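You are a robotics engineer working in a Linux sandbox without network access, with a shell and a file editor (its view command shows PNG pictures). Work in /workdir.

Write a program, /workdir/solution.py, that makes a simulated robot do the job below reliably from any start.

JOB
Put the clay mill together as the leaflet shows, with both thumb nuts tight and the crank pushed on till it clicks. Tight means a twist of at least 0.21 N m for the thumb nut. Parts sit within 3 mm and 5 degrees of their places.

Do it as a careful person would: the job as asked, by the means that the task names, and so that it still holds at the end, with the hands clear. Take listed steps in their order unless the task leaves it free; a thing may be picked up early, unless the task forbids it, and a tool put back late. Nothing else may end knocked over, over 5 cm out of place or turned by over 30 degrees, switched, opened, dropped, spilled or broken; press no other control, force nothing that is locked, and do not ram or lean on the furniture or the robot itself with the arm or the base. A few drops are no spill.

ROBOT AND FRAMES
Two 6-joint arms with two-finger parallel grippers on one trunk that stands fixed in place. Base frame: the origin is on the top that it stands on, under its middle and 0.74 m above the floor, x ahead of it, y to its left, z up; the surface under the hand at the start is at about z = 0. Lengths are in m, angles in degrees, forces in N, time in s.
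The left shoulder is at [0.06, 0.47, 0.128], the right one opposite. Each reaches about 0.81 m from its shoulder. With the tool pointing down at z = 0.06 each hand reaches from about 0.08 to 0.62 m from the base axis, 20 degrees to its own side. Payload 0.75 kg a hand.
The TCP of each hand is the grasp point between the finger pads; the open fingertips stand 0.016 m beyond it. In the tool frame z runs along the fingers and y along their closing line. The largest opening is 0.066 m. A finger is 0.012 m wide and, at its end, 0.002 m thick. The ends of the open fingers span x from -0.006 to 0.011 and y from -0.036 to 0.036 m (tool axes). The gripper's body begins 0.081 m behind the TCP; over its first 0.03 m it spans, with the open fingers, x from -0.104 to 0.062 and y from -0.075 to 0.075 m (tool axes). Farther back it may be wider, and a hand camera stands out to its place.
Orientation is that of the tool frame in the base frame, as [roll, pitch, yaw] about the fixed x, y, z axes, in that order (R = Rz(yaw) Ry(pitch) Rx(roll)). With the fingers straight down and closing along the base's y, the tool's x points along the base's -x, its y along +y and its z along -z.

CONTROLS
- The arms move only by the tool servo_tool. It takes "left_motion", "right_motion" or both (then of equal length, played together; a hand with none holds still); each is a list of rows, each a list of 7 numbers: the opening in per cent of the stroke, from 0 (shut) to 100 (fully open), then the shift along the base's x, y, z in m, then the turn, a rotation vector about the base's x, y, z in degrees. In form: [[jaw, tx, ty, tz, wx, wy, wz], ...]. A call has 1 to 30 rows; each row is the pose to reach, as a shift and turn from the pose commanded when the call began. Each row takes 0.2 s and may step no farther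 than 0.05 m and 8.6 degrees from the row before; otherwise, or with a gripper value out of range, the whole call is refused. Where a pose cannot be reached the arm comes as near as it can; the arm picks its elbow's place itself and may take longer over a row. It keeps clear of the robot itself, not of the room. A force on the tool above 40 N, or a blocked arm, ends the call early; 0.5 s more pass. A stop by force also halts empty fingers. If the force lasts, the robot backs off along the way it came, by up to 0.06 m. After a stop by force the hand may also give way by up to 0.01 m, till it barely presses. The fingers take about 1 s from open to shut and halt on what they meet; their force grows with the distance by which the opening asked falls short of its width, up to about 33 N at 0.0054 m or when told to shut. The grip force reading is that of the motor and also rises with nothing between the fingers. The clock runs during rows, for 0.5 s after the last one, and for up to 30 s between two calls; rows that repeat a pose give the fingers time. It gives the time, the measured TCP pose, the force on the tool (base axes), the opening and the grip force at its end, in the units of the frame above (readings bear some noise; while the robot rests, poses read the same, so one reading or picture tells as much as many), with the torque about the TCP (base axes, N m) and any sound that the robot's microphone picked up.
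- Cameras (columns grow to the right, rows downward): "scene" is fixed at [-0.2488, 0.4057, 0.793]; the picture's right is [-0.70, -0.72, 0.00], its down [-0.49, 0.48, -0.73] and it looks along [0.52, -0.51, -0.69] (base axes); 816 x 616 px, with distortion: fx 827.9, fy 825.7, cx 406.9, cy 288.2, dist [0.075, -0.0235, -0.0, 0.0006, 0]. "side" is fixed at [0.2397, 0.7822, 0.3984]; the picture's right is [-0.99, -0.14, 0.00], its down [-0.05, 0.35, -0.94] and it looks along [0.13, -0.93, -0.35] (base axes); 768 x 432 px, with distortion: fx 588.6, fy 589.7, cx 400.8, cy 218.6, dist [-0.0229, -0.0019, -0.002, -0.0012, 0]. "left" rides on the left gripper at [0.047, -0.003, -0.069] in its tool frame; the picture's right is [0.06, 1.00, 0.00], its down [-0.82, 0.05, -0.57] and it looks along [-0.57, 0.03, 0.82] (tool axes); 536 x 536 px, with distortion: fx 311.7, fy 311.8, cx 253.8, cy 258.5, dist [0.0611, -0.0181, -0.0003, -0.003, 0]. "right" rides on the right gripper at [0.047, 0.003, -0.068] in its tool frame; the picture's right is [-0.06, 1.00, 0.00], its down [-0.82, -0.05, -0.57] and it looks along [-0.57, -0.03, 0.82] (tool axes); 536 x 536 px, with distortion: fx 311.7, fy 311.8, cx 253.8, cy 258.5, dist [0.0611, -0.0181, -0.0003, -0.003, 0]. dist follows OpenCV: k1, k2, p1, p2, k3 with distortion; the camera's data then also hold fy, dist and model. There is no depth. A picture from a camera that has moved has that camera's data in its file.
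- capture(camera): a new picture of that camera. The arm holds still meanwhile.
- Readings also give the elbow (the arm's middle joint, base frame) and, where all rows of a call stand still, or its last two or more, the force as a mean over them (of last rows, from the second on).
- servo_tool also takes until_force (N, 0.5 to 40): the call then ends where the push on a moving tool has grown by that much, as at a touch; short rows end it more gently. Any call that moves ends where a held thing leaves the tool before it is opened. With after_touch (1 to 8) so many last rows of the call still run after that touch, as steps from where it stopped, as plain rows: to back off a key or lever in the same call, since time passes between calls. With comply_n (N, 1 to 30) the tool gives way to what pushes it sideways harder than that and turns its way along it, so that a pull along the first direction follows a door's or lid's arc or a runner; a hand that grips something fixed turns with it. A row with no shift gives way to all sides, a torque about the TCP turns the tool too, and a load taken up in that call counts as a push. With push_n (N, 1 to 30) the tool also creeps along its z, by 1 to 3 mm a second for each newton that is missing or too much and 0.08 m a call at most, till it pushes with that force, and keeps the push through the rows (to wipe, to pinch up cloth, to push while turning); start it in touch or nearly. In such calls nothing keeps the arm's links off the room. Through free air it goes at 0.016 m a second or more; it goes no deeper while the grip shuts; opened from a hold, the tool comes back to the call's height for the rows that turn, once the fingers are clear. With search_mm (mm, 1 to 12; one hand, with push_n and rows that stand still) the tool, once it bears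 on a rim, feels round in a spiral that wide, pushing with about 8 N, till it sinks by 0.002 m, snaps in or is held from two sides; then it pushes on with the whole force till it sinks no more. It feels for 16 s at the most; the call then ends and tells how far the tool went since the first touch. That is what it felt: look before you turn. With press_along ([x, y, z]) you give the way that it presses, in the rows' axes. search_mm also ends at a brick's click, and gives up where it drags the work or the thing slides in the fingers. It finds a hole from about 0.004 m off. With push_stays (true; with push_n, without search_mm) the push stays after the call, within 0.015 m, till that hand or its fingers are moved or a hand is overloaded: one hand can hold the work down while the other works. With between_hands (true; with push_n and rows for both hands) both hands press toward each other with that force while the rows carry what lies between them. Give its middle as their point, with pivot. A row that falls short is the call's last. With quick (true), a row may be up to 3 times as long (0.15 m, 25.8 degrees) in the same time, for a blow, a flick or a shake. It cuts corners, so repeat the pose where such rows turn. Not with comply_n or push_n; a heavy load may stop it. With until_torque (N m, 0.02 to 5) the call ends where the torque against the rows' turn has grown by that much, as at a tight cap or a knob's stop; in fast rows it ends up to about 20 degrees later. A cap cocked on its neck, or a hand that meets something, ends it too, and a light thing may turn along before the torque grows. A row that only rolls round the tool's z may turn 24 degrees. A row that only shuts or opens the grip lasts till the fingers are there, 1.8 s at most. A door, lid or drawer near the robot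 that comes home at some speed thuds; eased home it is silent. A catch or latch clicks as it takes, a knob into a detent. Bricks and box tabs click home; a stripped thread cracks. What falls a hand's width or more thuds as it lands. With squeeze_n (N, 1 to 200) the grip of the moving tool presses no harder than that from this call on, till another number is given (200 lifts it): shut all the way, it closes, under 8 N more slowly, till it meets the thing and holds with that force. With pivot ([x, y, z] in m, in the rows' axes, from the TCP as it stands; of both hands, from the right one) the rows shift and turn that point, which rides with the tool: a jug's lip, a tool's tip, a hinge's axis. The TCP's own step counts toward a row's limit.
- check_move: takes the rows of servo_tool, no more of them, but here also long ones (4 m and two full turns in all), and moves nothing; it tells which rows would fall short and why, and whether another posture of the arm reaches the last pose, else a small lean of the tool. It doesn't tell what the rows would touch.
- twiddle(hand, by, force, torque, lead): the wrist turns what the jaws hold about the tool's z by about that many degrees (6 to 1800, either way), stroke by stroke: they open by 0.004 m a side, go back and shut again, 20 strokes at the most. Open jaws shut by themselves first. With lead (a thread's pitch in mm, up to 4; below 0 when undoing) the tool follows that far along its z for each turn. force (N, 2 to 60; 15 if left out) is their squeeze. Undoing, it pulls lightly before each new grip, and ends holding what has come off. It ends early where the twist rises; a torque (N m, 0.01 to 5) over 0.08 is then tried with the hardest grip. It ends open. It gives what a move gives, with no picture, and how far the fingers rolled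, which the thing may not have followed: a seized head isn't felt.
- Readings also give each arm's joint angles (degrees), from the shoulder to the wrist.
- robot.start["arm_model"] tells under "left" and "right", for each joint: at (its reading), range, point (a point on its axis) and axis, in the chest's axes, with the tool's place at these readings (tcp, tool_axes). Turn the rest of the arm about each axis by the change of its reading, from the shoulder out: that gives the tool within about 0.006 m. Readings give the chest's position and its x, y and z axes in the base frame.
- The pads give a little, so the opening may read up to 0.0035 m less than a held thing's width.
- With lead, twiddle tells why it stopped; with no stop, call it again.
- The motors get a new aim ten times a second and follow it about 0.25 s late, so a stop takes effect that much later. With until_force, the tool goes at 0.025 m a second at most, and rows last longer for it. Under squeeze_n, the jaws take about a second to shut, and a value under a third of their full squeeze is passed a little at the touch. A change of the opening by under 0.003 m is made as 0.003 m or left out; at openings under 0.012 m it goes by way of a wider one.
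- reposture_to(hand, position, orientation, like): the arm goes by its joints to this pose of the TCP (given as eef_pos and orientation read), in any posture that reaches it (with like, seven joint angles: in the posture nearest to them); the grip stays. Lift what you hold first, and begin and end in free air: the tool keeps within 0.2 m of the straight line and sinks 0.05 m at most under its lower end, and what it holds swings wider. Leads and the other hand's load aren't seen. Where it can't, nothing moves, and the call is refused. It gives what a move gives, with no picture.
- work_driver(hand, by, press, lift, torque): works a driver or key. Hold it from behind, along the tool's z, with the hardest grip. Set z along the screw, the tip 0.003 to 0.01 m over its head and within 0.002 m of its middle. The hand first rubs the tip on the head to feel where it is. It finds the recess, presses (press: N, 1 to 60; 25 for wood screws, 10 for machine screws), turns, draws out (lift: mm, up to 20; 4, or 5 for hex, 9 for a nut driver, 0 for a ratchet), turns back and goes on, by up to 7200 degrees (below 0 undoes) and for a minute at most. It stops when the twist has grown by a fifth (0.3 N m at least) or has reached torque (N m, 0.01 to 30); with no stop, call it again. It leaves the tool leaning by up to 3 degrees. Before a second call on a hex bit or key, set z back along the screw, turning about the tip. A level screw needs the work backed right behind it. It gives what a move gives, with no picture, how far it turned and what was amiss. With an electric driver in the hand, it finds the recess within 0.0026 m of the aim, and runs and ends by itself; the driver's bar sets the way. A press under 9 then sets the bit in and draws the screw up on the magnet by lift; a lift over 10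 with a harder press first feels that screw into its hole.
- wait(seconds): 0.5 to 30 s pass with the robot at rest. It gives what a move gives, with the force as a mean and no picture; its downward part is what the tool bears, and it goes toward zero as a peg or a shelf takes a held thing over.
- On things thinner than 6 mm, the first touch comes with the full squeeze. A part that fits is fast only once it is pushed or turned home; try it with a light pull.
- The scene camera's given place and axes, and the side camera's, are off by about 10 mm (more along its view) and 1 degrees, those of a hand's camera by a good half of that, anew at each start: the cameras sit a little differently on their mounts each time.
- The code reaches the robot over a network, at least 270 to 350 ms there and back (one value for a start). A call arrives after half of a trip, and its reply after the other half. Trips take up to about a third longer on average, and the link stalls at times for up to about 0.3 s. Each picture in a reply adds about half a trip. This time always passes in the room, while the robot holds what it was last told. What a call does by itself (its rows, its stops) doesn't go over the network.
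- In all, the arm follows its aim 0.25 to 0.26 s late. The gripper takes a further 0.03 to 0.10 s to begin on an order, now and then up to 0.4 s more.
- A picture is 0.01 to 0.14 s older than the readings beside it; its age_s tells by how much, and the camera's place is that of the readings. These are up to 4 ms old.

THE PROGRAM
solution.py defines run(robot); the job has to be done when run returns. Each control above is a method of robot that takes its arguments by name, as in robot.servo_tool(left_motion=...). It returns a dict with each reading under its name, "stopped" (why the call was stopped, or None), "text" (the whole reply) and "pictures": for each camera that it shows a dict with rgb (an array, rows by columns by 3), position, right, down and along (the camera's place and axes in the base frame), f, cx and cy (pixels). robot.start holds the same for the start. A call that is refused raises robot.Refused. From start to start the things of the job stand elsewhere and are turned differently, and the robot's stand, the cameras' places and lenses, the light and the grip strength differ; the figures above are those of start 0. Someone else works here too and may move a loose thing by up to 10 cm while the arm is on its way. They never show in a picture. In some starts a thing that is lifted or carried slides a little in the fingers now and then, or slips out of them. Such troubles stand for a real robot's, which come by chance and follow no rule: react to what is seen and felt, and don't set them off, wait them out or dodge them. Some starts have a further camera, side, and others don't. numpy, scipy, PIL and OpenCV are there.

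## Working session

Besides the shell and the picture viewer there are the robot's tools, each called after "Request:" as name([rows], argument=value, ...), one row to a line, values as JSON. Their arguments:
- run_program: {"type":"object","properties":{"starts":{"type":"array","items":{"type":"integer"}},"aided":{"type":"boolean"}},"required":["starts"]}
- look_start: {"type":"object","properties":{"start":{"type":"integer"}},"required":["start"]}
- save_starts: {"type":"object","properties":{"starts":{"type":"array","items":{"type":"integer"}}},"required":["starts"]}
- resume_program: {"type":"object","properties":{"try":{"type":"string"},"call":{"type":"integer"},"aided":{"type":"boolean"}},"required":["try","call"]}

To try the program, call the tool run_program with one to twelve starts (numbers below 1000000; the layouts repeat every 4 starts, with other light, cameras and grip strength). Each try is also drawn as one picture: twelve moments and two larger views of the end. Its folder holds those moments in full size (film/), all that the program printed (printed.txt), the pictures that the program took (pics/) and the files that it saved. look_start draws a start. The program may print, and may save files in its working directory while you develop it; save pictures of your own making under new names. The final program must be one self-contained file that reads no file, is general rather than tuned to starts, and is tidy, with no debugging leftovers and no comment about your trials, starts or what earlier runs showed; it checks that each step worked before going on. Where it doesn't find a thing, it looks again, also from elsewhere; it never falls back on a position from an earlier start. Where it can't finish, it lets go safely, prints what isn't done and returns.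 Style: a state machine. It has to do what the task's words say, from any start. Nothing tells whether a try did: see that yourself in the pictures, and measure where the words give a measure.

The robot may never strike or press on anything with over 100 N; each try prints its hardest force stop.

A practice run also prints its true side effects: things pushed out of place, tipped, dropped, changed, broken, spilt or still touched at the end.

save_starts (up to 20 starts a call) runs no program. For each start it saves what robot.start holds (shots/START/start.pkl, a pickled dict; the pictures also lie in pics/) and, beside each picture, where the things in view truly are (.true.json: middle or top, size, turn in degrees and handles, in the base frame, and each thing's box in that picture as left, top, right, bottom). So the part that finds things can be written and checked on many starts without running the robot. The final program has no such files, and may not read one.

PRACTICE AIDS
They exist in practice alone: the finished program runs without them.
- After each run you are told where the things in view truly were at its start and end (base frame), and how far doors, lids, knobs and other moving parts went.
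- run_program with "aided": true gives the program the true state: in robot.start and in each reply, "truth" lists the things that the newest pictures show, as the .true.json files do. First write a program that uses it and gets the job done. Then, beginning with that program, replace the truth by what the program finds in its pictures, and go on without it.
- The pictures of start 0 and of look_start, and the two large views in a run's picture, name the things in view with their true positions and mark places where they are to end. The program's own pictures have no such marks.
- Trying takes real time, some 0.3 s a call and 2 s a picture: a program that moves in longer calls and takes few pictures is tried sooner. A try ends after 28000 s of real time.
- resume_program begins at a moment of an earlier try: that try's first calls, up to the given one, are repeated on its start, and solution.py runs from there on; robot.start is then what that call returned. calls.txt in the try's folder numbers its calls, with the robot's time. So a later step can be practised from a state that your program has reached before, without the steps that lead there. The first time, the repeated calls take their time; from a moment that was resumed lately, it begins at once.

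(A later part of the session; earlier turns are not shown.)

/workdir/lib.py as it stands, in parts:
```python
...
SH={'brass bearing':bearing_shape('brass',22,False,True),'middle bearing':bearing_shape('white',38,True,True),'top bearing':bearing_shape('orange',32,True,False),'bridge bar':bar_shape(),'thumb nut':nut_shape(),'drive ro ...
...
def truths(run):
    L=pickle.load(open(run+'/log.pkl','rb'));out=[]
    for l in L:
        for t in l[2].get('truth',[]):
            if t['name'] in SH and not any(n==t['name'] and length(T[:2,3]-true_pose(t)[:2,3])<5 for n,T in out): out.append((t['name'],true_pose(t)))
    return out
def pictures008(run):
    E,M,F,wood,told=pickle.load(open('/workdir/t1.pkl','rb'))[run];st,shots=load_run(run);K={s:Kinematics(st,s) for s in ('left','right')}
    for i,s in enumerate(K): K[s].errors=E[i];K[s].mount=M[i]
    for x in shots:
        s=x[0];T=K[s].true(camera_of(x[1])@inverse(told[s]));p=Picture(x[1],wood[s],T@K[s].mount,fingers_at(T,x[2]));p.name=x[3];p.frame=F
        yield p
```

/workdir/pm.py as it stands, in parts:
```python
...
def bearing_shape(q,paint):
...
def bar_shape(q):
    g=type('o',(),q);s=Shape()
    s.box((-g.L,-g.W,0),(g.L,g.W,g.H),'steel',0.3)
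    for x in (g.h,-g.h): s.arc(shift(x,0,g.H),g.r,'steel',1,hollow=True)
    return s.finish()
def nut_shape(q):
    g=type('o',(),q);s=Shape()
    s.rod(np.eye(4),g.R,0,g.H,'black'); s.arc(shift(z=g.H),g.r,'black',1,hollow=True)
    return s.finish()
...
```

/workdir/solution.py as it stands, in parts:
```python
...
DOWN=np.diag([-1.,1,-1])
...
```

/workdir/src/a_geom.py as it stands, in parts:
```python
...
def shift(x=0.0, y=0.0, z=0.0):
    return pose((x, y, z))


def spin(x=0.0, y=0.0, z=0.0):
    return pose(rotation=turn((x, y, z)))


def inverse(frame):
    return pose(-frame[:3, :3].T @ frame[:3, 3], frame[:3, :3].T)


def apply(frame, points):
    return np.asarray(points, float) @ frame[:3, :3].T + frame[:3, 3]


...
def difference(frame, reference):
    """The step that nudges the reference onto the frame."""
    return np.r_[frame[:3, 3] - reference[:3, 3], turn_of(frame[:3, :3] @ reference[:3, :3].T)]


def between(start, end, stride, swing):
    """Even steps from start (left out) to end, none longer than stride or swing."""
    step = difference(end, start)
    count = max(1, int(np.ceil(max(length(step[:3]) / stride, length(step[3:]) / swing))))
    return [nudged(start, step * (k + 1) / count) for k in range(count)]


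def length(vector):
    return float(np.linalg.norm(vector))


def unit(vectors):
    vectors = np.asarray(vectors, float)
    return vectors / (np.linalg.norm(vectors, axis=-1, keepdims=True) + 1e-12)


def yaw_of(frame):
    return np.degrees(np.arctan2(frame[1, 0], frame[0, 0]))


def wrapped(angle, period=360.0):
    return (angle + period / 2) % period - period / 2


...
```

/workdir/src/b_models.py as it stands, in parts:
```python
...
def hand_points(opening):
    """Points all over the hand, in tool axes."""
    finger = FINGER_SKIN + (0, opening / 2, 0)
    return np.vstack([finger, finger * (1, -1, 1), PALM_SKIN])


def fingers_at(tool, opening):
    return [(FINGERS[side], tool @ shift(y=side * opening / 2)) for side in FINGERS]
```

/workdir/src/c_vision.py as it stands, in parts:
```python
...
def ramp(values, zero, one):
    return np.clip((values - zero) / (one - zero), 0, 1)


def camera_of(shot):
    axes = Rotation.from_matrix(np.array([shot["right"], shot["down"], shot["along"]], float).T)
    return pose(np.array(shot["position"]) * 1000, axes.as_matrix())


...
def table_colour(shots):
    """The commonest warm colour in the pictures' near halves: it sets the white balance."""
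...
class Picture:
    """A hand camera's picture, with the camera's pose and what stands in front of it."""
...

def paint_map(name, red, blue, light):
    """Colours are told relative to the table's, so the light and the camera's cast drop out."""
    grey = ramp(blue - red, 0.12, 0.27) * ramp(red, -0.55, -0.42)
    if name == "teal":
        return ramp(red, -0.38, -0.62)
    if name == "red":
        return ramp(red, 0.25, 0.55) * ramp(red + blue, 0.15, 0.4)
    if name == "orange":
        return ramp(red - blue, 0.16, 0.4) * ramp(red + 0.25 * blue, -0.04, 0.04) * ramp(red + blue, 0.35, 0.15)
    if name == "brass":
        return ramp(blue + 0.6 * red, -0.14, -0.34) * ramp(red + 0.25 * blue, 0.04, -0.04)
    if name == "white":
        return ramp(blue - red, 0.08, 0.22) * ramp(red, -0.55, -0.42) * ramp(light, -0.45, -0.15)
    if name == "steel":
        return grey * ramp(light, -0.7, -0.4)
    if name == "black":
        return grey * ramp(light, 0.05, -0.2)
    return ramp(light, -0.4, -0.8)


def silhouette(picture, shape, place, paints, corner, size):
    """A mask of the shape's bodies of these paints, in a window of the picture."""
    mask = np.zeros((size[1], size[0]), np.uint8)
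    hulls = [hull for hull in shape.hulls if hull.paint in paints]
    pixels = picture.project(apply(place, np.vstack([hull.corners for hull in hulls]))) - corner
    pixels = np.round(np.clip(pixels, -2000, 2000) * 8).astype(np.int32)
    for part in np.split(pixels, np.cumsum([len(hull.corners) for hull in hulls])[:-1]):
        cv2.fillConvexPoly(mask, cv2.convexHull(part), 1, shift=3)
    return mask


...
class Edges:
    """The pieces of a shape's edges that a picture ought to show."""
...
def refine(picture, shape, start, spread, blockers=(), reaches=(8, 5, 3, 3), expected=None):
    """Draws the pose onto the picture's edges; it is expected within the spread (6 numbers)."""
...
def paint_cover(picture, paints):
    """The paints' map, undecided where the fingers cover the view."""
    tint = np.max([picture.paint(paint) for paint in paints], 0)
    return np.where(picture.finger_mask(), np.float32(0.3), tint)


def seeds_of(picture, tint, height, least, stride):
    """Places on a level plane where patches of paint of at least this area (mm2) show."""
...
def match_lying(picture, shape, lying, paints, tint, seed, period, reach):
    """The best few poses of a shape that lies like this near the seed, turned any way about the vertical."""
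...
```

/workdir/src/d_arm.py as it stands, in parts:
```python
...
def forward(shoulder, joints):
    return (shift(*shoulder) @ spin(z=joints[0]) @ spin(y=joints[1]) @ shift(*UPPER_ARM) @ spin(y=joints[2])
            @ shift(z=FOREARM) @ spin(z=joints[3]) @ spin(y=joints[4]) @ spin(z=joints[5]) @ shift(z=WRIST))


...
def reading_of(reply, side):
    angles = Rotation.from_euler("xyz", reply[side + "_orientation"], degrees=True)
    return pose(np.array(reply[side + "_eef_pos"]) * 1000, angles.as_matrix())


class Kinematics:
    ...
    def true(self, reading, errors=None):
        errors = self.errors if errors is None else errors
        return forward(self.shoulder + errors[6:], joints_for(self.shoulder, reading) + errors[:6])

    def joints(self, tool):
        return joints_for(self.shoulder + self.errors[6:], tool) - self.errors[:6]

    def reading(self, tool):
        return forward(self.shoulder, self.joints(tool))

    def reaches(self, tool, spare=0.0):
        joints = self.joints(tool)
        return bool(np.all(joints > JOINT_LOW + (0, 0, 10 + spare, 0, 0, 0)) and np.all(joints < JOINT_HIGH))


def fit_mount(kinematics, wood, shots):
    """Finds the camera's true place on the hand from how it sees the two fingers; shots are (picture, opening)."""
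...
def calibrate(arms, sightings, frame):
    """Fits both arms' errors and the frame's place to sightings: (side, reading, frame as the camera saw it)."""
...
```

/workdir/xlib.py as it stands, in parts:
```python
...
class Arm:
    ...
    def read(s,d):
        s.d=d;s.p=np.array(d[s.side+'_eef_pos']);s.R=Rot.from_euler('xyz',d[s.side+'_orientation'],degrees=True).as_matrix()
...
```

View /workdir/v/a.png

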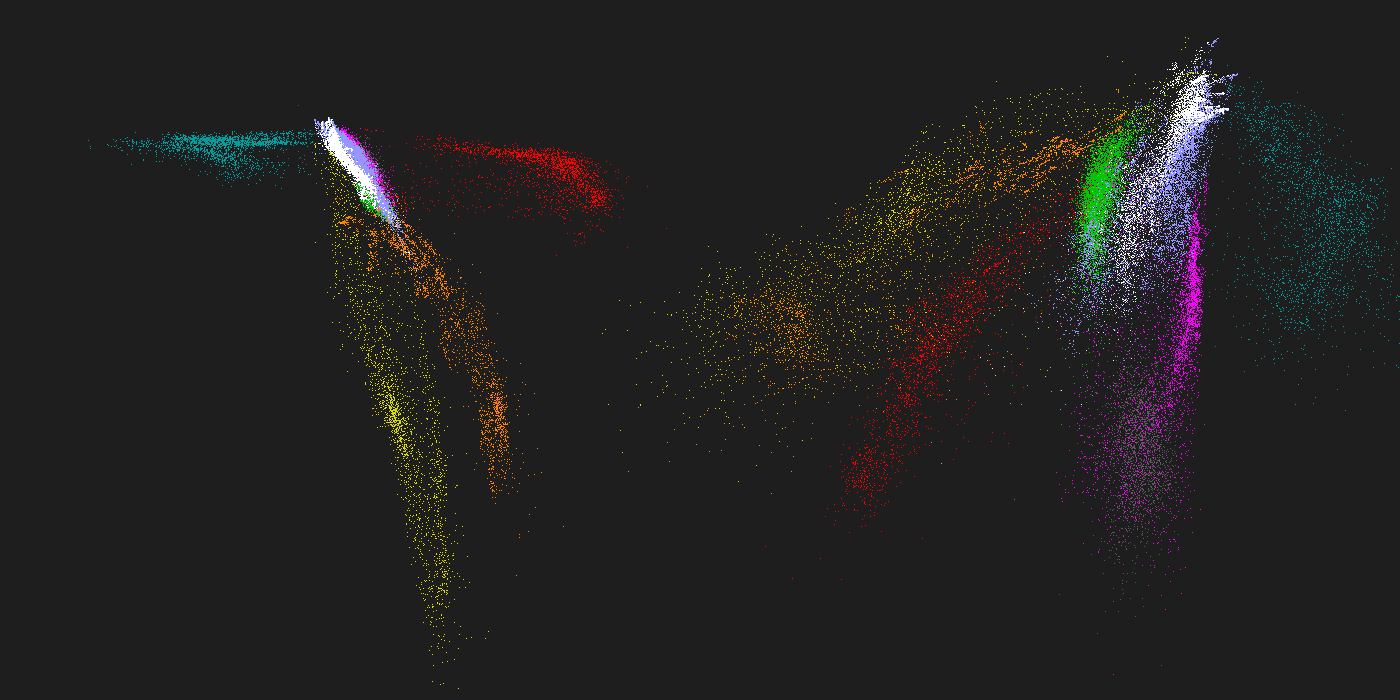

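```bash
cd /workdir && python3 - <<'E'
s=open('src/c_vision.py').read()
a=s.index('def paint_map');b=s.index('def silhouette')
s=s[:a]+'''def paint_map(name, red, blue, light):
    """Colours are told relative to the table's, so the light and the camera's cast drop out."""
    if name == "teal":
        return ramp(red, -0.27, -0.42)
    if name == "red":
        return ramp(red, 0.15, 0.4) * ramp(red + 1.5 * blue, 0.15, 0.35)
    if name == "finger":
        return ramp(light, -0.4, -0.8)
    cool = blue - red - 0.15 * np.maximum(light, -0.4) - 0.3 * np.maximum(light - 0.15, 0)
    if name in ("orange", "brass"):
        hue = ramp(red + 0.3 * blue + 0.6 * np.maximum(light - 0.1, 0), -0.02, 0.06)
        if name == "orange":
            return ramp(cool, -0.07, -0.17) * hue * ramp(red + 1.5 * blue, 0.3, 0.1)
        return ramp(blue, -0.08, -0.22) * (1 - hue * ramp(red + 0.1 * blue, -0.12, -0.04))
    grey = ramp(cool, 0.05, 0.14) * ramp(red, -0.4, -0.29)
    if name == "black":
        return np.maximum(grey * ramp(light, 0.05, -0.2), ramp(light, -0.8, -1.1) * ramp(np.hypot(red, blue), 0.4, 0.25))
    return grey * ramp(light, -0.8, -0.5)


'''+s[b:]
open('src/c_vision.py','w').write(s)
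E
cat > t3.py <<'E'
from lib import *
D=pickle.load(open('t2.pkl','rb'))
for k,v in D.items(): print(k,{n:round(float(paint_map(n,*v.T).mean()),2) for n in PAINTS if paint_map(n,*v.T).mean()>0.02})
KIND={'brass bearing':(['brass'],HERE,180),'middle bearing':(['white'],HERE,180),'top bearing':(['orange'],HERE,180),'bridge bar':(['steel'],HERE,180),'thumb nut':(['black'],HERE,15),'drive roller':(['steel'],shift(z=26),360),'top roller':(['white','steel'],shift(z=26),180),'feed guide':(['steel'],HERE,180),'crank':(['red','black'],shift(z=10),360)}
out=[]
for run in sorted(glob.glob('runs/008_*'))[:int(sys.argv[1])]:
    tr=truths(run);t0=time.time()
    for p in pictures008(run):
        if int(p.name[:3]) in (10,46,47): continue
        bl=[(FRAME,p.frame)]
        for n,(paints,lying,period) in KIND.items():
            sh=SH[n];tint=paint_cover(p,paints)
            for seed in seeds_of(p,paint_cover(p,paints[:1]),apply(lying,sh.middle)[2],0.25*sh.reach**2,max(45,2*sh.reach)):
                if not(60<seed[0]<580 and abs(seed[1])<560): continue
                c=[m for m in match_lying(p,sh,lying,paints,tint,seed,period,int(8+0.6*sh.reach*312/length(seed-p.camera[:3,3]))) if m[0]>0.25]
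                if not c: continue
                fs=[(refine(p,sh,T,[6,6,0.7,0.4,0.4,10],bl,(6,4,3,3)),sc) for sc,T in c]
                f,sc=max(fs,key=lambda a:a[0].support)
                d=[(length(apply(f.place,sh.middle)-apply(T,SH[m].middle)),m,T) for m,T in tr];e,m,T=min(d,key=lambda a:a[0])
                out.append((run,p.name,n,sc,f.support,f.shown,e,m,wrapped(yaw_of(f.place)-yaw_of(T),period),length(f.place[:3,3]-p.camera[:3,3]),f.place[:2,3]))
    print(run,time.time()-t0)
pickle.dump(out,open('t3.pkl','wb'))
for n in KIND:
    o=[x for x in out if x[2]==n and x[5]>0.6]
    g=np.array([x[3:7]+x[8:10] for x in o if x[7]==n and x[6]<8 and (abs(x[8])<8 or n=='thumb nut')]);b=[x for x in o if not(x[7]==n and x[6]<8 and (abs(x[8])<8 or n=='thumb nut'))]
    print(n,len(g),'cover',np.percentile(g[:,0],[0,10,50]),'sup',np.percentile(g[:,1],[0,10,50]),'err',np.percentile(g[:,3],[50,90]),'bad',len(b))
    for x in sorted(b,key=lambda x:-x[3]*x[4])[:3]: print('     ',x[0][-7:],x[1],np.array(x[3:7]),x[7],round(x[8]),x[10].round())
E
export OPENBLAS_NUM_THREADS=1; python3 t3.py 8
```

```text
('middle bearing', 'white') {'steel': 0.89, 'white': 0.89, 'black': 0.22}
('top bearing', 'orange') {'brass': 0.02, 'orange': 0.9, 'finger': 0.23}
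('brass bearing', 'brass') {'steel': 0.04, 'brass': 0.82, 'white': 0.04, 'orange': 0.06, 'finger': 0.18}
('thumb nut', 'black') {'steel': 0.52, 'white': 0.52, 'black': 0.97, 'finger': 0.53}
('table', '') {}
('finger', '') {'steel': 0.03, 'white': 0.03, 'black': 0.94, 'finger': 0.94}
('bridge bar', 'steel') {'steel': 0.92, 'white': 0.92, 'black': 0.09}
('frame', 'teal') {'teal': 0.96, 'steel': 0.04, 'white': 0.04, 'finger': 0.08}
('drive roller', 'steel') {'steel': 0.77, 'white': 0.77, 'orange': 0.02, 'black': 0.2, 'finger': 0.02}
('top roller', 'white') {'steel': 0.9, 'white': 0.9, 'black': 0.04}
('feed guide', 'steel') {'steel': 0.91, 'white': 0.91, 'black': 0.18}
('crank', 'red') {'red': 0.91, 'finger': 0.59}
('frame', 'steel') {'steel': 1.0, 'white': 1.0, 'black': 0.22}
('top roller', 'steel') {'steel': 0.57, 'white': 0.57, 'black': 0.15, 'finger': 0.03}
('crank', 'black') {'steel': 0.44, 'white': 0.44, 'black': 0.82, 'finger': 0.52}
runs/008_start0 37.243879318237305
runs/008_start11 32.942270040512085
runs/008_start13 39.61147975921631
runs/008_start2 32.97414970397949
runs/008_start3 32.238431453704834
runs/008_start4 35.55038905143738
runs/008_start6 43.549113512039185
runs/008_start9 37.992979288101196
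brass bearing 125 cover [0.3  0.4  0.76] sup [0.52 0.63 0.86] err [3.18 4.43] bad 28
      start13 066_right [0.74 0.63 0.66 9.3 ] brass bearing -35 [270. 147.]
      _start9 065_right [0.72 0.64 0.68 8.67] brass bearing -32 [270. 148.]
      start13 066_right [0.71 0.63 0.62 4.93] brass bearing -83 [274. 146.]
middle bearing 103 cover [0.33 0.6  0.78] sup [0.54 0.74 0.87] err [3.21 4.53] bad 1605
      _start0 029_left [ 0.87  0.56  1.   18.18] feed guide 0 [ 402. -451.]
      _start4 029_left [ 0.73  0.66  1.   11.38] top roller -32 [ 284. -356.]
      _start4 029_left [ 0.73  0.64  1.   12.49] top roller -33 [ 283. -357.]
top bearing 101 cover [0.3  0.65 0.85] sup [0.64 0.75 0.91] err [3.11 4.66] bad 402
      start11 065_right [0.75 0.72 0.89 9.04] top bearing -84 [251. 341.]
      start11 065_right [0.74 0.72 0.89 8.77] top bearing -85 [251. 341.]
      _start0 065_right [0.79 0.61 1.   3.99] top bearing -78 [223. 225.]
bridge bar 121 cover [0.49 0.58 0.75] sup [0.35 0.51 0.66] err [4.15 5.68] bad 1084
      _start6 033_left [ 0.78  0.9   0.76 10.13] bridge bar 0 [391. 241.]
      start11 017_left [ 0.86  0.8   1.   10.44] bridge bar 0 [374. 190.]
      _start6 070_right [0.86 0.78 1.   9.59] bridge bar 0 [427.  77.]
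thumb nut 110 cover [0.46 0.62 0.82] sup [0.16 0.89 0.99] err [3.4  5.69] bad 974
      start11 025_left [0.95 0.98 1.   8.78] thumb nut 5 [464. 187.]
      _start0 065_right [  0.82   0.7    1.   352.57] thumb nut -2 [427. 562.]
      _start4 065_right [  0.82   0.59   1.   348.17] thumb nut -2 [428. 558.]
drive roller 12 cover [0.58 0.59 0.7 ] sup [0.3  0.36 0.55] err [1.71 4.43] bad 145
      _start9 042_right [ 0.89  0.84  1.   11.72] top roller 179 [ 271. -329.]
      start13 043_right [ 0.86  0.81  1.   10.69] top roller 179 [ 271. -329.]
      start11 057_right [ 0.74  0.94  0.61 10.93] top roller -1 [ 329. -302.]
top roller 28 cover [0.48 0.64 0.74] sup [0.46 0.65 0.82] err [1.8  4.05] bad 181
      _start9 042_right [ 0.92  0.92  1.   10.52] top roller -1 [ 271. -329.]
      start13 043_right [0.88 0.89 1.   8.75] top roller -1 [ 271. -329.]
      _start9 050_right [0.94 0.8  0.97 9.41] top roller -1 [ 272. -329.]
feed guide 41 cover [0.46 0.65 0.76] sup [0.42 0.68 0.79] err [2.28 4.08] bad 371
      start13 051_right [0.91 0.9  1.   9.71] feed guide -1 [ 438. -345.]
      start13 062_right [0.83 0.97 1.   9.47] feed guide -1 [ 438. -344.]
      _start9 050_right [0.88 0.89 1.   9.94] feed guide -1 [ 438. -344.]
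crank 46 cover [0.44 0.62 0.77] sup [0.63 0.78 0.91] err [3.23 7.84] bad 28
      _start9 032_left [0.89 0.88 1.   8.39] crank -1 [414. -98.]
      _start9 057_right [0.76 0.9  1.   8.88] crank -1 [413. -98.]
      _start9 065_right [0.69 0.91 1.   8.42] crank -1 [413. -98.]
```

```bash
cd /workdir && cat > src/e_hand.py <<'E'


class Setback(Exception):
    """A step didn't work out; the job goes on from a safe state."""


class Hand(Kinematics):
    """One arm with its gripper and camera. All poses going in and out are true poses."""

    def __init__(self, robot, side):
        super().__init__(robot.start, side)
        self.robot, self.side, self.told = robot, side, self.mount
        self.wood = table_colour([robot.start["pictures"][side]])
        self.jaw = 100.0
        self.note(robot.start)

    def note(self, reply):
        self.reply = reply
        self.read = reading_of(reply, self.side)
        self.opening = reply[self.side + "_gripper_width"] * 1000
        self.force = np.array(reply[self.side + "_contact_force"], float)
        return reply

    @property
    def tool(self):
        return self.true(self.read)

    def call(self, control, **arguments):
        try:
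            return self.note(getattr(self.robot, control)(**arguments))
        except self.robot.Refused as refusal:
            raise Setback(f"{control} was refused: {refusal}")

    def rest(self, seconds=0.5):
        return self.call("wait", seconds=seconds)

    def rows(self, readings, base):
        steps = [difference(reading, base) for reading in readings]
        return {self.side + "_motion": [[self.jaw, *map(float, step[:3] / 1000), *map(float, step[3:])] for step in steps]}

    def play(self, tools, **options):
        """Runs through the poses, one a row, as steps from where the hand stands. False if it was cut short."""
        base, readings = self.read, [self.reading(tool) for tool in tools]
        while readings:
            count = next((k for k, reading in enumerate(readings[:30]) if length(difference(reading, base)[3:]) > 150), 30)
            batch, readings = readings[:count], readings[count:]
            reply = self.call("servo_tool", **self.rows(batch, base), **options)
            if reply["stopped"] or "out of reach" in reply["text"]:
                return False
            base = batch[-1]
        return True

    def can_follow(self, waypoints):
        """Asks the robot whether it can go through these poses."""
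        tools = [tool for a, b in zip([self.tool] + waypoints, waypoints) for tool in between(a, b, 150, 45)]
        try:
            reply = self.robot.check_move(**self.rows([self.reading(tool) for tool in tools], self.read))
        except self.robot.Refused:
            return False
        return self.side + " hand would fall short" not in reply

    def glide(self, waypoints, stride=22.0, swing=6.0, **options):
        """Straight legs through the waypoints, easing off at each."""
        tools = []
        for start, end in zip([self.tool] + waypoints, waypoints):
            leg = between(start, end, stride, swing)
            slow_start = between(start, leg[0], stride / 2, swing / 2)
            slow_end = between(leg[-2], end, stride / 2, swing / 2) if len(leg) > 1 else []
            tools += slow_start + leg[1:-1] + slow_end + [end]
        return self.play(tools + [tools[-1]], **options)

    def settle(self, goal, tolerance=0.4, slack=2.5, up=(0, 0, 1), tries=4):
        """Brings the hand onto the goal: within the tolerance across the way up, within the slack along it.

        Small, dying circles keep the joints' friction from holding it short."""
        for attempt in range(tries + 1):
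            miss = difference(goal, self.tool)
            along = miss[:3] @ up
            across = length(miss[:3] - along * np.array(up))
            if across < tolerance and abs(along) < slack and length(miss[3:]) < 0.2 + tolerance:
                return True
            if attempt == tries:
                return False
            lead = between(self.tool, goal, 6, 3)[:-1]
            if not self.play(lead + wobble(goal, np.linspace(3.5, 0.3, 14), up) + [goal] * 2):
                return False

    def grip(self, opening, **options):
        """Opens or shuts the fingers to this width without moving the arm."""
        self.jaw = float(np.clip(100 * opening / WIDEST, 0, 100))
        return self.play([self.tool] * 3, **options)

    def shot(self):
        shot = self.robot.capture(camera=self.side)["pictures"][self.side]
        self.read = camera_of(shot) @ inverse(self.told)
        return shot

    def look(self):
        shot = self.shot()
        return Picture(shot, self.wood, self.tool @ self.mount, fingers_at(self.tool, self.opening))


def wobble(centre, radii, up=(0, 0, 1)):
    """Poses that circle the centre at right angles to the way up, a quarter turn a row."""
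    first = unit(np.cross(up, (0.3, 0.9, 0.1) if abs(up[1]) < 0.7 else (0, 0, 1)))
    ways = (first, np.cross(up, first), -first, -np.cross(up, first))
    return [shift(*(radius * ways[k % 4])) @ centre for k, radius in enumerate(radii)]


def clearance(points, obstacles, limit):
    """How near the points come to the table or to any of the (shape, pose) obstacles, up to the limit."""
    middle = points.mean(0)
    reach = np.linalg.norm(points - middle, axis=1).max()
    for shape, place in obstacles:
        if length(apply(place, shape.middle) - middle) < reach + shape.reach + limit:
            limit = shape.gap(apply(inverse(place), points), limit)
    return limit


def at_height(hand, tool, height):
    """Waypoints that take the tool up to the height, drawn toward the shoulder where it is out of reach."""
    ways, inward = [], unit((hand.shoulder - tool[:3, 3]) * (1, 1, 0))
    while tool[2, 3] < height - 0.5:
        higher = shift(z=min(10, height - tool[2, 3])) @ tool
        if not hand.reaches(higher, 2):
            ways.append(tool)
            higher = next((shift(*(k * inward)) @ higher for k in range(4, 60, 4)
                           if hand.reaches(shift(*(k * inward)) @ higher, 2)), None)
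            if higher is None:
                return None
        tool = higher
    return ways[:1] + [tool]


def route(hand, goal, points, obstacles, margin=14.0):
    """Waypoints up, across and down to the goal that keep the hand's points clear; None if there are none."""
    start = hand.tool
    ends = min(clearance(apply(tool, points), obstacles, margin) for tool in (start, goal))
    for height in np.arange(min(start[2, 3], goal[2, 3]), 330, 20):
        rise, fall = at_height(hand, start, height), at_height(hand, goal, height)
        if rise is None or fall is None:
            return None
        for ways in crossings(hand, rise[-1], fall[-1]):
            waypoints = [start] + rise + ways + fall[::-1] + [goal]
            across = range(len(rise), len(rise) + len(ways) + 1)
            if all(leg_is_clear(hand, a, b, points, obstacles, margin if k in across else min(ends, 5) - 1.5)
                   for k, (a, b) in enumerate(zip(waypoints, waypoints[1:]))):
                return [b for a, b in zip(waypoints, waypoints[1:]) if length(difference(b, a)) > 0.5] or [goal]
    return None


def crossings(hand, start, end):
    """Ways from start to end: straight, or turning the long way round where the wrist's range asks for it."""
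    first, last = hand.joints(start), hand.joints(end)
    yield []
    yield [forward(hand.shoulder + hand.errors[6:], hand.errors[:6] + first + share * (last - first)) for share in (1 / 3, 2 / 3)]


def leg_is_clear(hand, start, end, points, obstacles, margin):
    twist = hand.joints(start)[5]
    for tool in between(start, end, 12, 8):
        last, twist = twist, hand.joints(tool)[5]
        placed = apply(tool, points)
        if (abs(twist - last) > 60 or not hand.reaches(tool, -6)
                or min(placed[:, 2].min() + 2, clearance(placed, obstacles, margin + 1)) < margin):
            return False
    return True
E
sed -i 's/\[a-d\]_/[a-e]_/' lib.py
cat > dev.py <<'E'


import os, pickle
np.set_printoptions(precision=2,suppress=True,linewidth=220)
class Log:
    def __init__(s,r):
        s.r=r;s.start=r.start;s.Refused=r.Refused;s.n=0;s.f=open('log.pkl','wb')
        pickle.dump(('start',{},{k:v for k,v in r.start.items() if k!='pictures'},None),s.f)
    def __getattr__(s,name):
        def f(**kw):
            d=getattr(s.r,name)(**kw);fn=None;s.n+=1
            if name=='capture': fn=max((x for x in os.listdir('pics') if x.endswith('.png')),key=lambda x:int(x.split('_')[0]))[:-4];s.fn=fn
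            pickle.dump((name,kw,{k:v for k,v in d.items() if k!='pictures'},fn),s.f);s.f.flush()
            extra=[l for l in d['text'].split('\n') if not l.startswith(('time','left_','right_','chest','taken')) and 'allow a turn' not in l and 'so far' not in l]
            if name!='check_move' and (extra or d.get('stopped')): print('      [%d %s]'%(s.n,name),d.get('stopped'),extra)
            return d
        return f
E
cat > ex6.py <<'E'
def setup(robot):
    H={s:Hand(robot,s) for s in ('left','right')}
    for s,k in (('left',1),('right',-1)): H[s].rest();H[s].glide([shift(280,k*400,280)@DOWN])
    sight=[];F=None
    for s,k in (('right',-1),('left',1)):
        h=H[s];h.rest();h.glide([shift(280,k*300,280)@DOWN]);a=(h.shot(),h.opening);h.grip(26);h.rest();b=(h.shot(),h.opening);h.grip(66)
        h.wood=table_colour([a[0],b[0]]);h.mount,q=fit_mount(h,h.wood,[a,b])
        for x,y,z,yaw,pitch in ((180,100,270,0,0),(300,170,240,90,-10),(220,80,240,45,0),(360,80,220,135,0)):
            h.glide([shift(x,k*y,z)@spin(z=-k*yaw)@spin(y=pitch)@DOWN]);h.rest();p=h.look();tint=paint_cover(p,['teal']);best=Fit(HERE)
            for seed in seeds_of(p,tint,30,5000,400):
                if length(seed[:2])>550: continue
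                for sc,T in match_lying(p,FRAME,HERE,['teal'],tint,seed,360,50):
                    best=max(best,refine(p,FRAME,T,[15,15,15,4,4,10],reaches=(14,10,7,5,3,3)),key=lambda f:f.support)
            if best.support>0.6 and best.shown>0.45: sight.append((s,h.read,inverse(p.camera)@best.place));F=best.place
        h.glide([shift(280,k*400,280)@DOWN])
    E,M,F,miss=calibrate(H,sight,shift(*F[:2,3])@spin(z=yaw_of(F)))
    for i,s in enumerate(H): H[s].errors=E[i];H[s].mount=M[i]
    print(len(sight),F[:3,3],np.abs(miss).max(0))
    return H,F
def go(h,goal,obs,extra=None):
    pts=hand_points(h.opening)
    if extra is not None: pts=np.vstack([pts,extra])
    w=route(h,goal,pts,obs);assert w is not None
    h.glide(w);h.glide([goal])
def pick(h,sh,paints,T,obs,hold,opening,period=180,lying=HERE):
    g=T@hold;h.grip(opening)
    go(h,shift(z=55)@g,obs);h.rest();p=h.look();tint=paint_cover(p,paints)
    f=max((refine(p,sh,t,[6,6,0.7,0.4,0.4,10],obs[:1],(10,6,4,3)) for sc,t in match_lying(p,sh,lying,paints,tint,apply(T,sh.middle),period,45)),key=lambda f:f.support)
    yaw=yaw_of(T)+wrapped(yaw_of(f.place)-yaw_of(T),period if period>20 else 0.01)
    T=shift(*f.place[:3,3])@spin(z=yaw);g=T@hold
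    print('pick',robot_.fn,round(f.support,2),T[:3,3],yaw)
    h.glide([shift(z=22)@g]);h.settle(shift(z=22)@g,1.0);h.glide([shift(z=3)@g],6);print('  down',difference(h.tool,g),h.force);h.settle(g,1.0,1.2);print('  down',difference(h.tool,g),h.force)
    h.grip(0);h.rest();print('  shut',h.opening,difference(h.tool,g),h.force)
    held=inverse(h.tool)@T;h.glide([shift(z=50)@h.tool],8);h.rest();p=h.look()
    f=refine(p,sh,h.tool@held,[3,3,3,4,4,4],(),(12,8,5,3,3));held=inverse(h.tool)@f.place
    print('  held',robot_.fn,round(f.support,2),round(f.shown,2),difference(held,inverse(hold)),h.opening,h.force,np.sqrt(np.diag(np.linalg.inv(f.information+1e-6*np.eye(6)))))
    cv2.imwrite('held_%s.png'%robot_.fn,overlay(p,[(sh,f.place)]))
    return held
def overlay(pic,items,k=1.5,blockers=()):
    im=cv2.resize(pic.rgb[...,::-1].clip(0,255).astype(np.uint8),None,fx=k,fy=k,interpolation=cv2.INTER_CUBIC)
    for sh,T in items:
        e=Edges(pic,sh,T,[b for b in items if b[0] is not sh]+list(blockers))
        for p,c in zip(e.pixels,e.outer):
            cv2.circle(im,(int((p[0]*k+(k-1)/2)*16),int((p[1]*k+(k-1)/2)*16)),12,(0,255,255) if c else (255,0,255),-1,cv2.LINE_AA,4)
    return cv2.rotate(im,cv2.ROTATE_180)
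def sight(h,sh,held,F,others=(),tag=None):
    p=h.look();f=refine(p,sh,h.tool@held,[1,1,1,1.5,1.5,1.5],(),(4,3,3))
    g=refine(p,FRAME,F,[2,2,2,.5,.5,.5],[(sh,f.place)]+list(others),(7,4,3,3))
    if tag: cv2.imwrite('%s_%s.png'%(tag,robot_.fn),overlay(p,[(sh,f.place),(FRAME,g.place)],blockers=others))
    return inverse(h.tool)@f.place,g.place,(round(f.support,2),round(g.support,2))
def hold_at(x,y,z,yaw=0): return shift(x,y,z)@spin(z=yaw)@DOWN@shift(*-FINGERTIP)
E
cat > ex7.py <<'E'
def run(robot):
    global robot_
    robot=robot_=Log(robot);H,F=setup(robot);h=H['left'];h.rest();obs=[(FRAME,F)];rng=np.random.default_rng(1)
    sh=bearing_shape('brass',22,False,True)
    held=pick(h,sh,['brass'],shift(150,116)@spin(z=26),obs,hold_at(0,0,11),46)
    seat=shift(0,TOWER_Y,POST_TOP);S=F
    def tool(z): return S@seat@shift(z=z)@inverse(held)
    def off(): return difference(inverse(S@seat)@h.tool@held,HERE)
    go(h,tool(35),obs,apply(held,sh.corners));h.rest()
    held,S,q=sight(h,sh,held,F,tag='o');print(q,difference(S,F))
    for k in range(12):
        h.glide([shift(*rng.uniform(-2,2,2))@tool(10)]);h.settle(tool(8),0.5)
        held,S,q=sight(h,sh,held,F,tag='o' if k==0 else None);a=off()
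        ok=h.settle(tool(5),0.3,2);b=off();z=b[2]
        mode=k%3
        if mode==0: h.play([tool(z-1.5*i) for i in range(1,10)]+[tool(z-13.5)]*3)
        if mode==1: h.play([wobble(tool(z-0.6*i),[2.0]*(i+1))[-1] for i in range(1,23)]+[tool(z-13.5)]*2)
        if mode==2: h.play([wobble(tool(z-0.6*i),[3.0]*(i+1))[-1] for i in range(1,23)]+[tool(z-13.5)]*2)
        print(k,mode,q,difference(S@seat,F@seat)[:3],'seen',a[:3],ok,b,'->',off(),h.force)
        h.glide([shift(z=10)@h.tool],5)
E
cat src/[a-e]_*.py dev.py ex6.py ex7.py > solution.py
```

```text
(no output)
```

Request:
run_program(starts=[1], aided=true)

```text
start 1: the program ran to its end; ended at 554 s after 189 calls; force stops 0; side effects: mill low0 is still touched; picture: runs/009_start1/film.png
truly, at the start (base frame, m): brass bearing middle [0.15, 0.116, 0.011], turned -64.0 degrees; middle bearing middle [0.221, 0.222, 0.019], turned -113.0 degrees; top bearing middle [0.286, 0.373, 0.016], turned -80.0 degrees; bridge bar middle [0.412, 0.182, 0.006], turned -65.0 degrees; brass bearing middle [0.279, 0.148, 0.011], turned -116.0 degrees; middle bearing middle [0.296, 0.226, 0.019], turned -101.0 degrees; top bearing middle [0.226, 0.311, 0.016], turned -86.0 degrees; bridge bar middle [0.379, 0.242, 0.006], turned -78.0 degrees; drive roller middle [0.199, -0.317, 0.026], turned -14.0 degrees; top roller middle [0.281, -0.327, 0.026], turned 166.0 degrees; feed guide middle [0.447, -0.34, 0.009], turned -85.0 degrees; thumb nut middle [0.345, 0.298, 0.007], turned -67.0 degrees; thumb nut middle [0.432, 0.317, 0.007], turned -96.0 degrees; crank middle [0.436, -0.129, 0.01], turned -12.0 degrees; roller rest middle [0.241, -0.317, 0.014], turned -104.0 degrees; header sign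 middle [0.225, -0.695, 0.044], turned 0.0 degrees
truly, at the end (base frame, m): brass bearing middle [0.28, 0.072, 0.152], turned -90.0 degrees; middle bearing middle [0.221, 0.222, 0.019], turned -113.0 degrees; top bearing middle [0.286, 0.373, 0.016], turned -80.0 degrees; bridge bar middle [0.412, 0.182, 0.006], turned -65.0 degrees; brass bearing middle [0.279, 0.148, 0.011], turned -116.0 degrees; middle bearing middle [0.296, 0.226, 0.019], turned -101.0 degrees; top bearing middle [0.226, 0.311, 0.016], turned -86.0 degrees; bridge bar middle [0.379, 0.242, 0.006], turned -78.0 degrees; drive roller middle [0.199, -0.317, 0.026], turned -14.0 degrees; top roller middle [0.281, -0.327, 0.026], turned 166.0 degrees; feed guide middle [0.447, -0.34, 0.009], turned -85.0 degrees; thumb nut middle [0.345, 0.298, 0.007], turned -67.0 degrees; thumb nut middle [0.432, 0.317, 0.007], turned -96.0 degrees; crank middle [0.436, -0.129, 0.01], turned -12.0 degrees; roller rest middle [0.241, -0.317, 0.014], turned -104.0 degrees; leaflet middle [0.659, 0.077, 0.133], turned -81.0 degrees
8 [274.39 -11.77   0.  ] [0.36 0.22 0.58 0.13 0.15 0.22]
pick 065_left 0.74 [145.98 114.29  -0.88] 25.5444391078383
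  down [ 0.1  -3.63 10.96 -1.04 -0.24 -0.02] [ 1.  -0.6  2.6]
  down [ 0.64 -0.34 -0.83  0.27  0.03  0.09] [ 0.2 -0.9  0.5]
  shut 26.5 [ 0.64 -0.14 -0.83  0.27  0.03  0.09] [ 1.2 -2.2  0.6]
  held 083_left 0.7 0.93 [ 0.37 -0.34 -1.88  0.56  0.26  0.66] 26.5 [-0.3  0.3 -3.6] [0.17 0.19 0.19 0.52 0.38 0.19]
(0.89, 0.89) [-0.48  0.09  0.04  0.11 -0.02 -0.01]
0 0 (0.9, 0.89) [-0.66 -0.34  0.18] seen [0.41 0.36 8.82] False [ 0.11 -0.66  5.12  0.01 -0.04  0.08] -> [ 0.9  -0.29 -5.31 -0.19 -0.24  0.19] [ 1.  -1.8  0.4]
1 1 (0.89, 0.88) [-0.51 -0.17  0.07] seen [-0.23  0.93  8.74] True [ 0.01 -0.22  4.82  0.1  -0.09  0.37] -> [ 0.8  -0.46 -5.81 -0.21 -0.29 -0.12] [-0.4 -0.4  0.4]
2 2 (0.88, 0.88) [-0.25 -0.32  0.11] seen [-0.07  0.57  5.72] True [ 0.01  0.07  6.2  -0.08 -0.1  -0.  ] -> [ 0.46 -0.2  -3.82 -0.18 -0.2  -0.09] [-0.2 -1.2  0.8]
3 0 (0.91, 0.86) [-0.58 -0.19  0.26] seen [ 0.   -0.73  8.73] False [-0.03 -0.7   7.13 -0.24 -0.14  0.07] -> [ 0.78 -0.09 -3.08 -0.34 -0.14 -0.02] [ 3.  -4.2  0.7]
4 1 (0.9, 0.87) [-0.63 -0.25 -0.18] seen [-1.06 -0.31  6.93] False [-0.44 -0.39  5.02 -0.1  -0.02 -0.16] -> [ 0.94 -0.05 -3.73 -0.6  -0.42 -0.05] [-0.3 -2.8  1.1]
5 2 (0.9, 0.87) [-0.4  -0.38  0.22] seen [0.07 0.61 5.9 ] True [-0.15 -0.25  5.58 -0.05 -0.06  0.06] -> [ 0.71  0.22 -3.94 -0.26 -0.16 -0.03] [ 2.2 -2.3 -0.2]
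6 0 (0.89, 0.89) [-0.56 -0.41  0.03] seen [0.8  0.95 6.81] False [-0.91 -0.69  3.78 -0.01  0.05  0.03] -> [ 0.88 -0.47 -5.76 -0.31 -0.15  0.15] [ 0.9 -1.2  0.4]
7 1 (0.88, 0.88) [-0.47 -0.28  0.06] seen [-0.12  0.83  7.34] False [ 0.28 -0.83  6.5  -0.21 -0.14 -0.31] -> [ 0.59 -0.09 -6.73 -0.21 -0.34 -0.09] [ 1.1  0.1 -0.3]
8 2 (0.9, 0.88) [-0.57 -0.41 -0.02] seen [-0.39  0.55  9.89] True [-0.06 -0.14  4.23 -0.07  0.15  0.04] -> [ 0.59 -0.37 -6.52 -0.27 -0.16  0.05] [ 2.4 -3.5  0.5]
9 0 (0.9, 0.86) [-0.52 -0.08 -0.13] seen [0.04 0.1  6.49] True [ 0.04  0.1   6.49  0.01 -0.05 -0.09] -> [ 0.61 -0.89 -2.61 -0.3  -0.29 -0.16] [ 1.8 -2.9  0.6]
10 1 (0.92, 0.87) [-0.38 -0.25  0.07] seen [ 0.41  0.28 10.16] False [-0.26  0.64  3.35 -0.01  0.18 -0.15] -> [ 0.45  0.   -5.18 -0.4  -0.02  0.36] [ 0.3  0.1 -0.2]
11 2 (0.9, 0.87) [-0.57 -0.31  0.06] seen [-0.01  1.18  7.79] True [-0.13  0.03  3.23 -0.08  0.14  0.06] -> [ 0.96  0.01 -7.   -0.28 -0.06  0.08] [-0.3  1.2 -1. ]
```

```bash
cd /workdir/runs/009_start1 && ls *.png && python3 -c "
import cv2,glob,numpy as np
fs=glob.glob('held_*.png')+sorted(glob.glob('o_*.png'))[1:]
cv2.imwrite('/workdir/v/a.png',np.hstack([cv2.imread(f) for f in fs]))"
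```

```text
film.png
held_083_left.png
o_088_left.png
o_094_left.png
```

View /workdir/v/a.png

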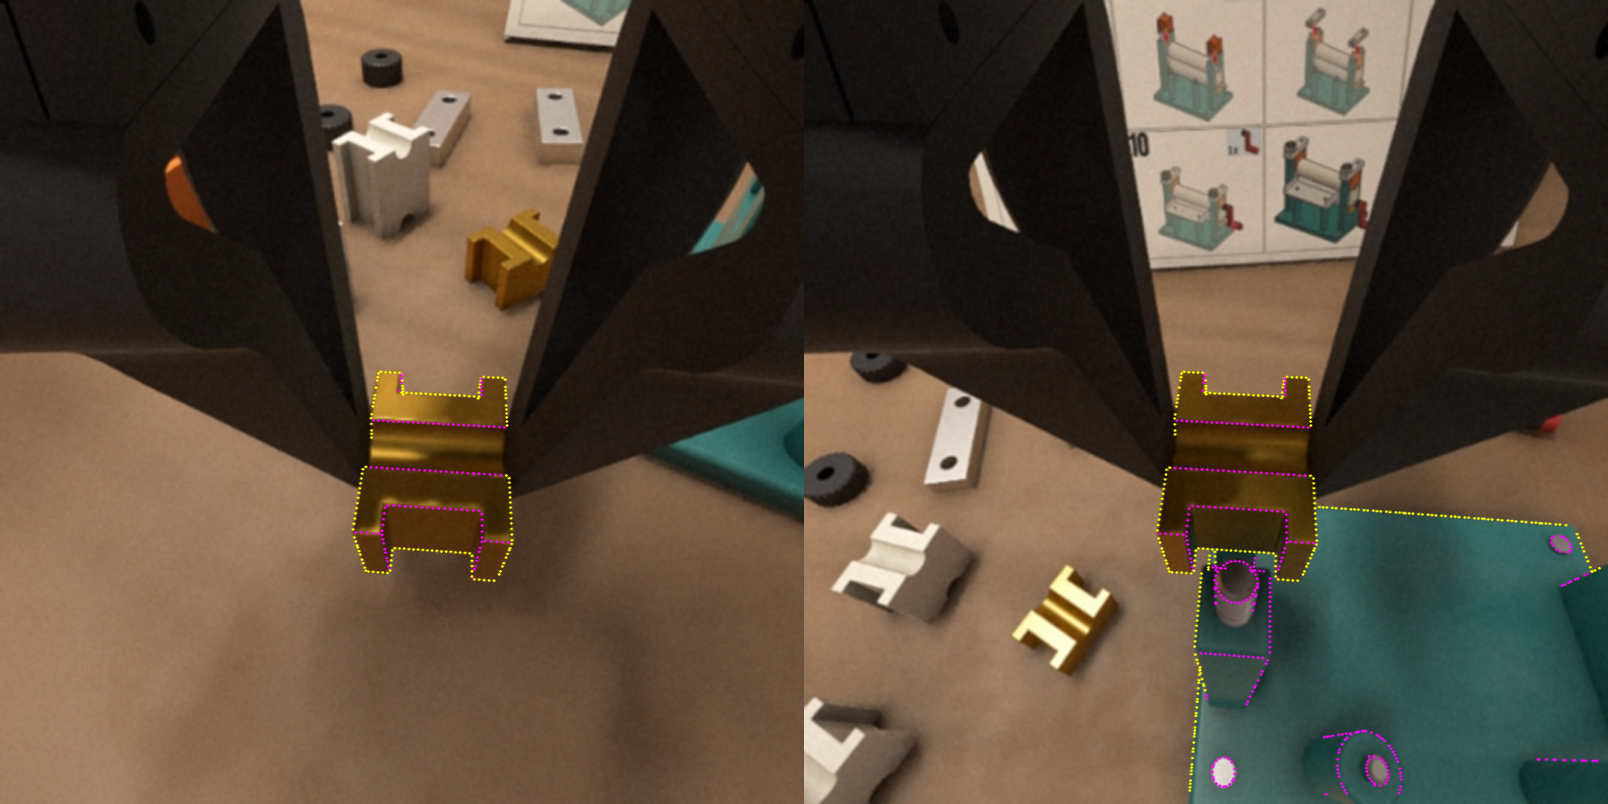

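```bash
cd /workdir && cat > ex7.py <<'E'
def run(robot):
    global robot_
    robot=robot_=Log(robot);H,F=setup(robot);h=H['left'];h.rest();obs=[(FRAME,F)];rng=np.random.default_rng(1)
    S=F
    def tool(z,x=0,y=0): return S@seat@shift(x,y,z)@inverse(held)
    def off(): return difference(inverse(S@seat)@h.tool@held,HERE)
    def probe(offs,depth):
        nonlocal held,S
        for x,y in offs:
            h.glide([tool(8,x,y)]);h.settle(tool(6,x,y),0.4);held,S,q=sight(h,sh,held,F)
            b=off();z=b[2];n=int((z+depth)/1.2)
            h.play([tool(z-1.2*i,x,y) for i in range(1,n)]+[tool(-depth,x,y)]*3)
            print((x,y),q,b[:3],'->',off(),h.force,held[:3,3])
            h.glide([shift(z=10)@h.tool],5)
    sh=bearing_shape('brass',22,False,True);seat=shift(0,TOWER_Y,POST_TOP)
    held=pick(h,sh,['brass'],shift(150,116)@spin(z=26),obs,hold_at(0,0,11),46)
    go(h,tool(35),obs,apply(held,sh.corners));h.rest();held,S,q=sight(h,sh,held,F)
    probe([(-1,0),(-2,0),(-3,0),(1,0),(2,0),(0,1),(0,2),(0,-1),(0,-2),(0,-3)],10)
    h.settle(tool(5),0.4);h.glide([tool(-10)],2)
    for z in (-40,-65,-72,-78,-84,-90,-96,-102): h.glide([tool(z)],4);print(z,off(),h.force)
    h.glide([shift(z=3)@h.tool]);h.grip(36);h.rest();h.glide([shift(z=130)@h.tool],8)
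    sh=bar_shape();seat=shift(0,TOWER_Y,STUD_TOP)
    held=pick(h,sh,['steel'],shift(408,180)@spin(z=25),obs,hold_at(0,0,3),42)
    go(h,tool(25),obs,apply(held,sh.corners));h.rest();held,S,q=sight(h,sh,held,F,tag='o')
    probe([(0,0),(-1,0),(-2,0),(1,0),(2,0),(0,1),(0,2),(0,-1),(0,-2)],9)
    h.settle(tool(5),0.4)
    for z in (-6,-12,-18,-24,-30): h.glide([tool(z)],2);print(z,off(),h.force)
    h.glide([shift(z=3)@h.tool]);h.grip(36);h.rest();h.glide([shift(z=50)@h.tool],8)
    sh=nut_shape();seat=shift(-POST_X,TOWER_Y,STUD_TOP)
    held=pick(h,sh,['black'],shift(341,296),obs,shift(z=19)@DOWN,46,15)
    go(h,tool(25),obs,apply(held,sh.corners));h.rest();held,S,q=sight(h,sh,held,F,tag='o')
    probe([(0,0),(-1,0),(1,0),(0,1),(0,-1)],8)
    h.settle(tool(5),0.4)
    for z in (-2,-6): h.glide([tool(z)],2);print(z,off(),h.force)
    sight(h,sh,held,F,tag='o')
    for k in range(5):
        d=h.call('twiddle',hand='left',by=720,lead=1.25,force=15,torque=0.3);print(off(),h.force,h.opening,d['left_wrist_torque']);h.look()
    h.grip(46);h.glide([shift(z=50)@h.tool],8);h.look()
E
cat src/[a-e]_*.py dev.py ex6.py ex7.py > solution.py
```

```text
(no output)
```

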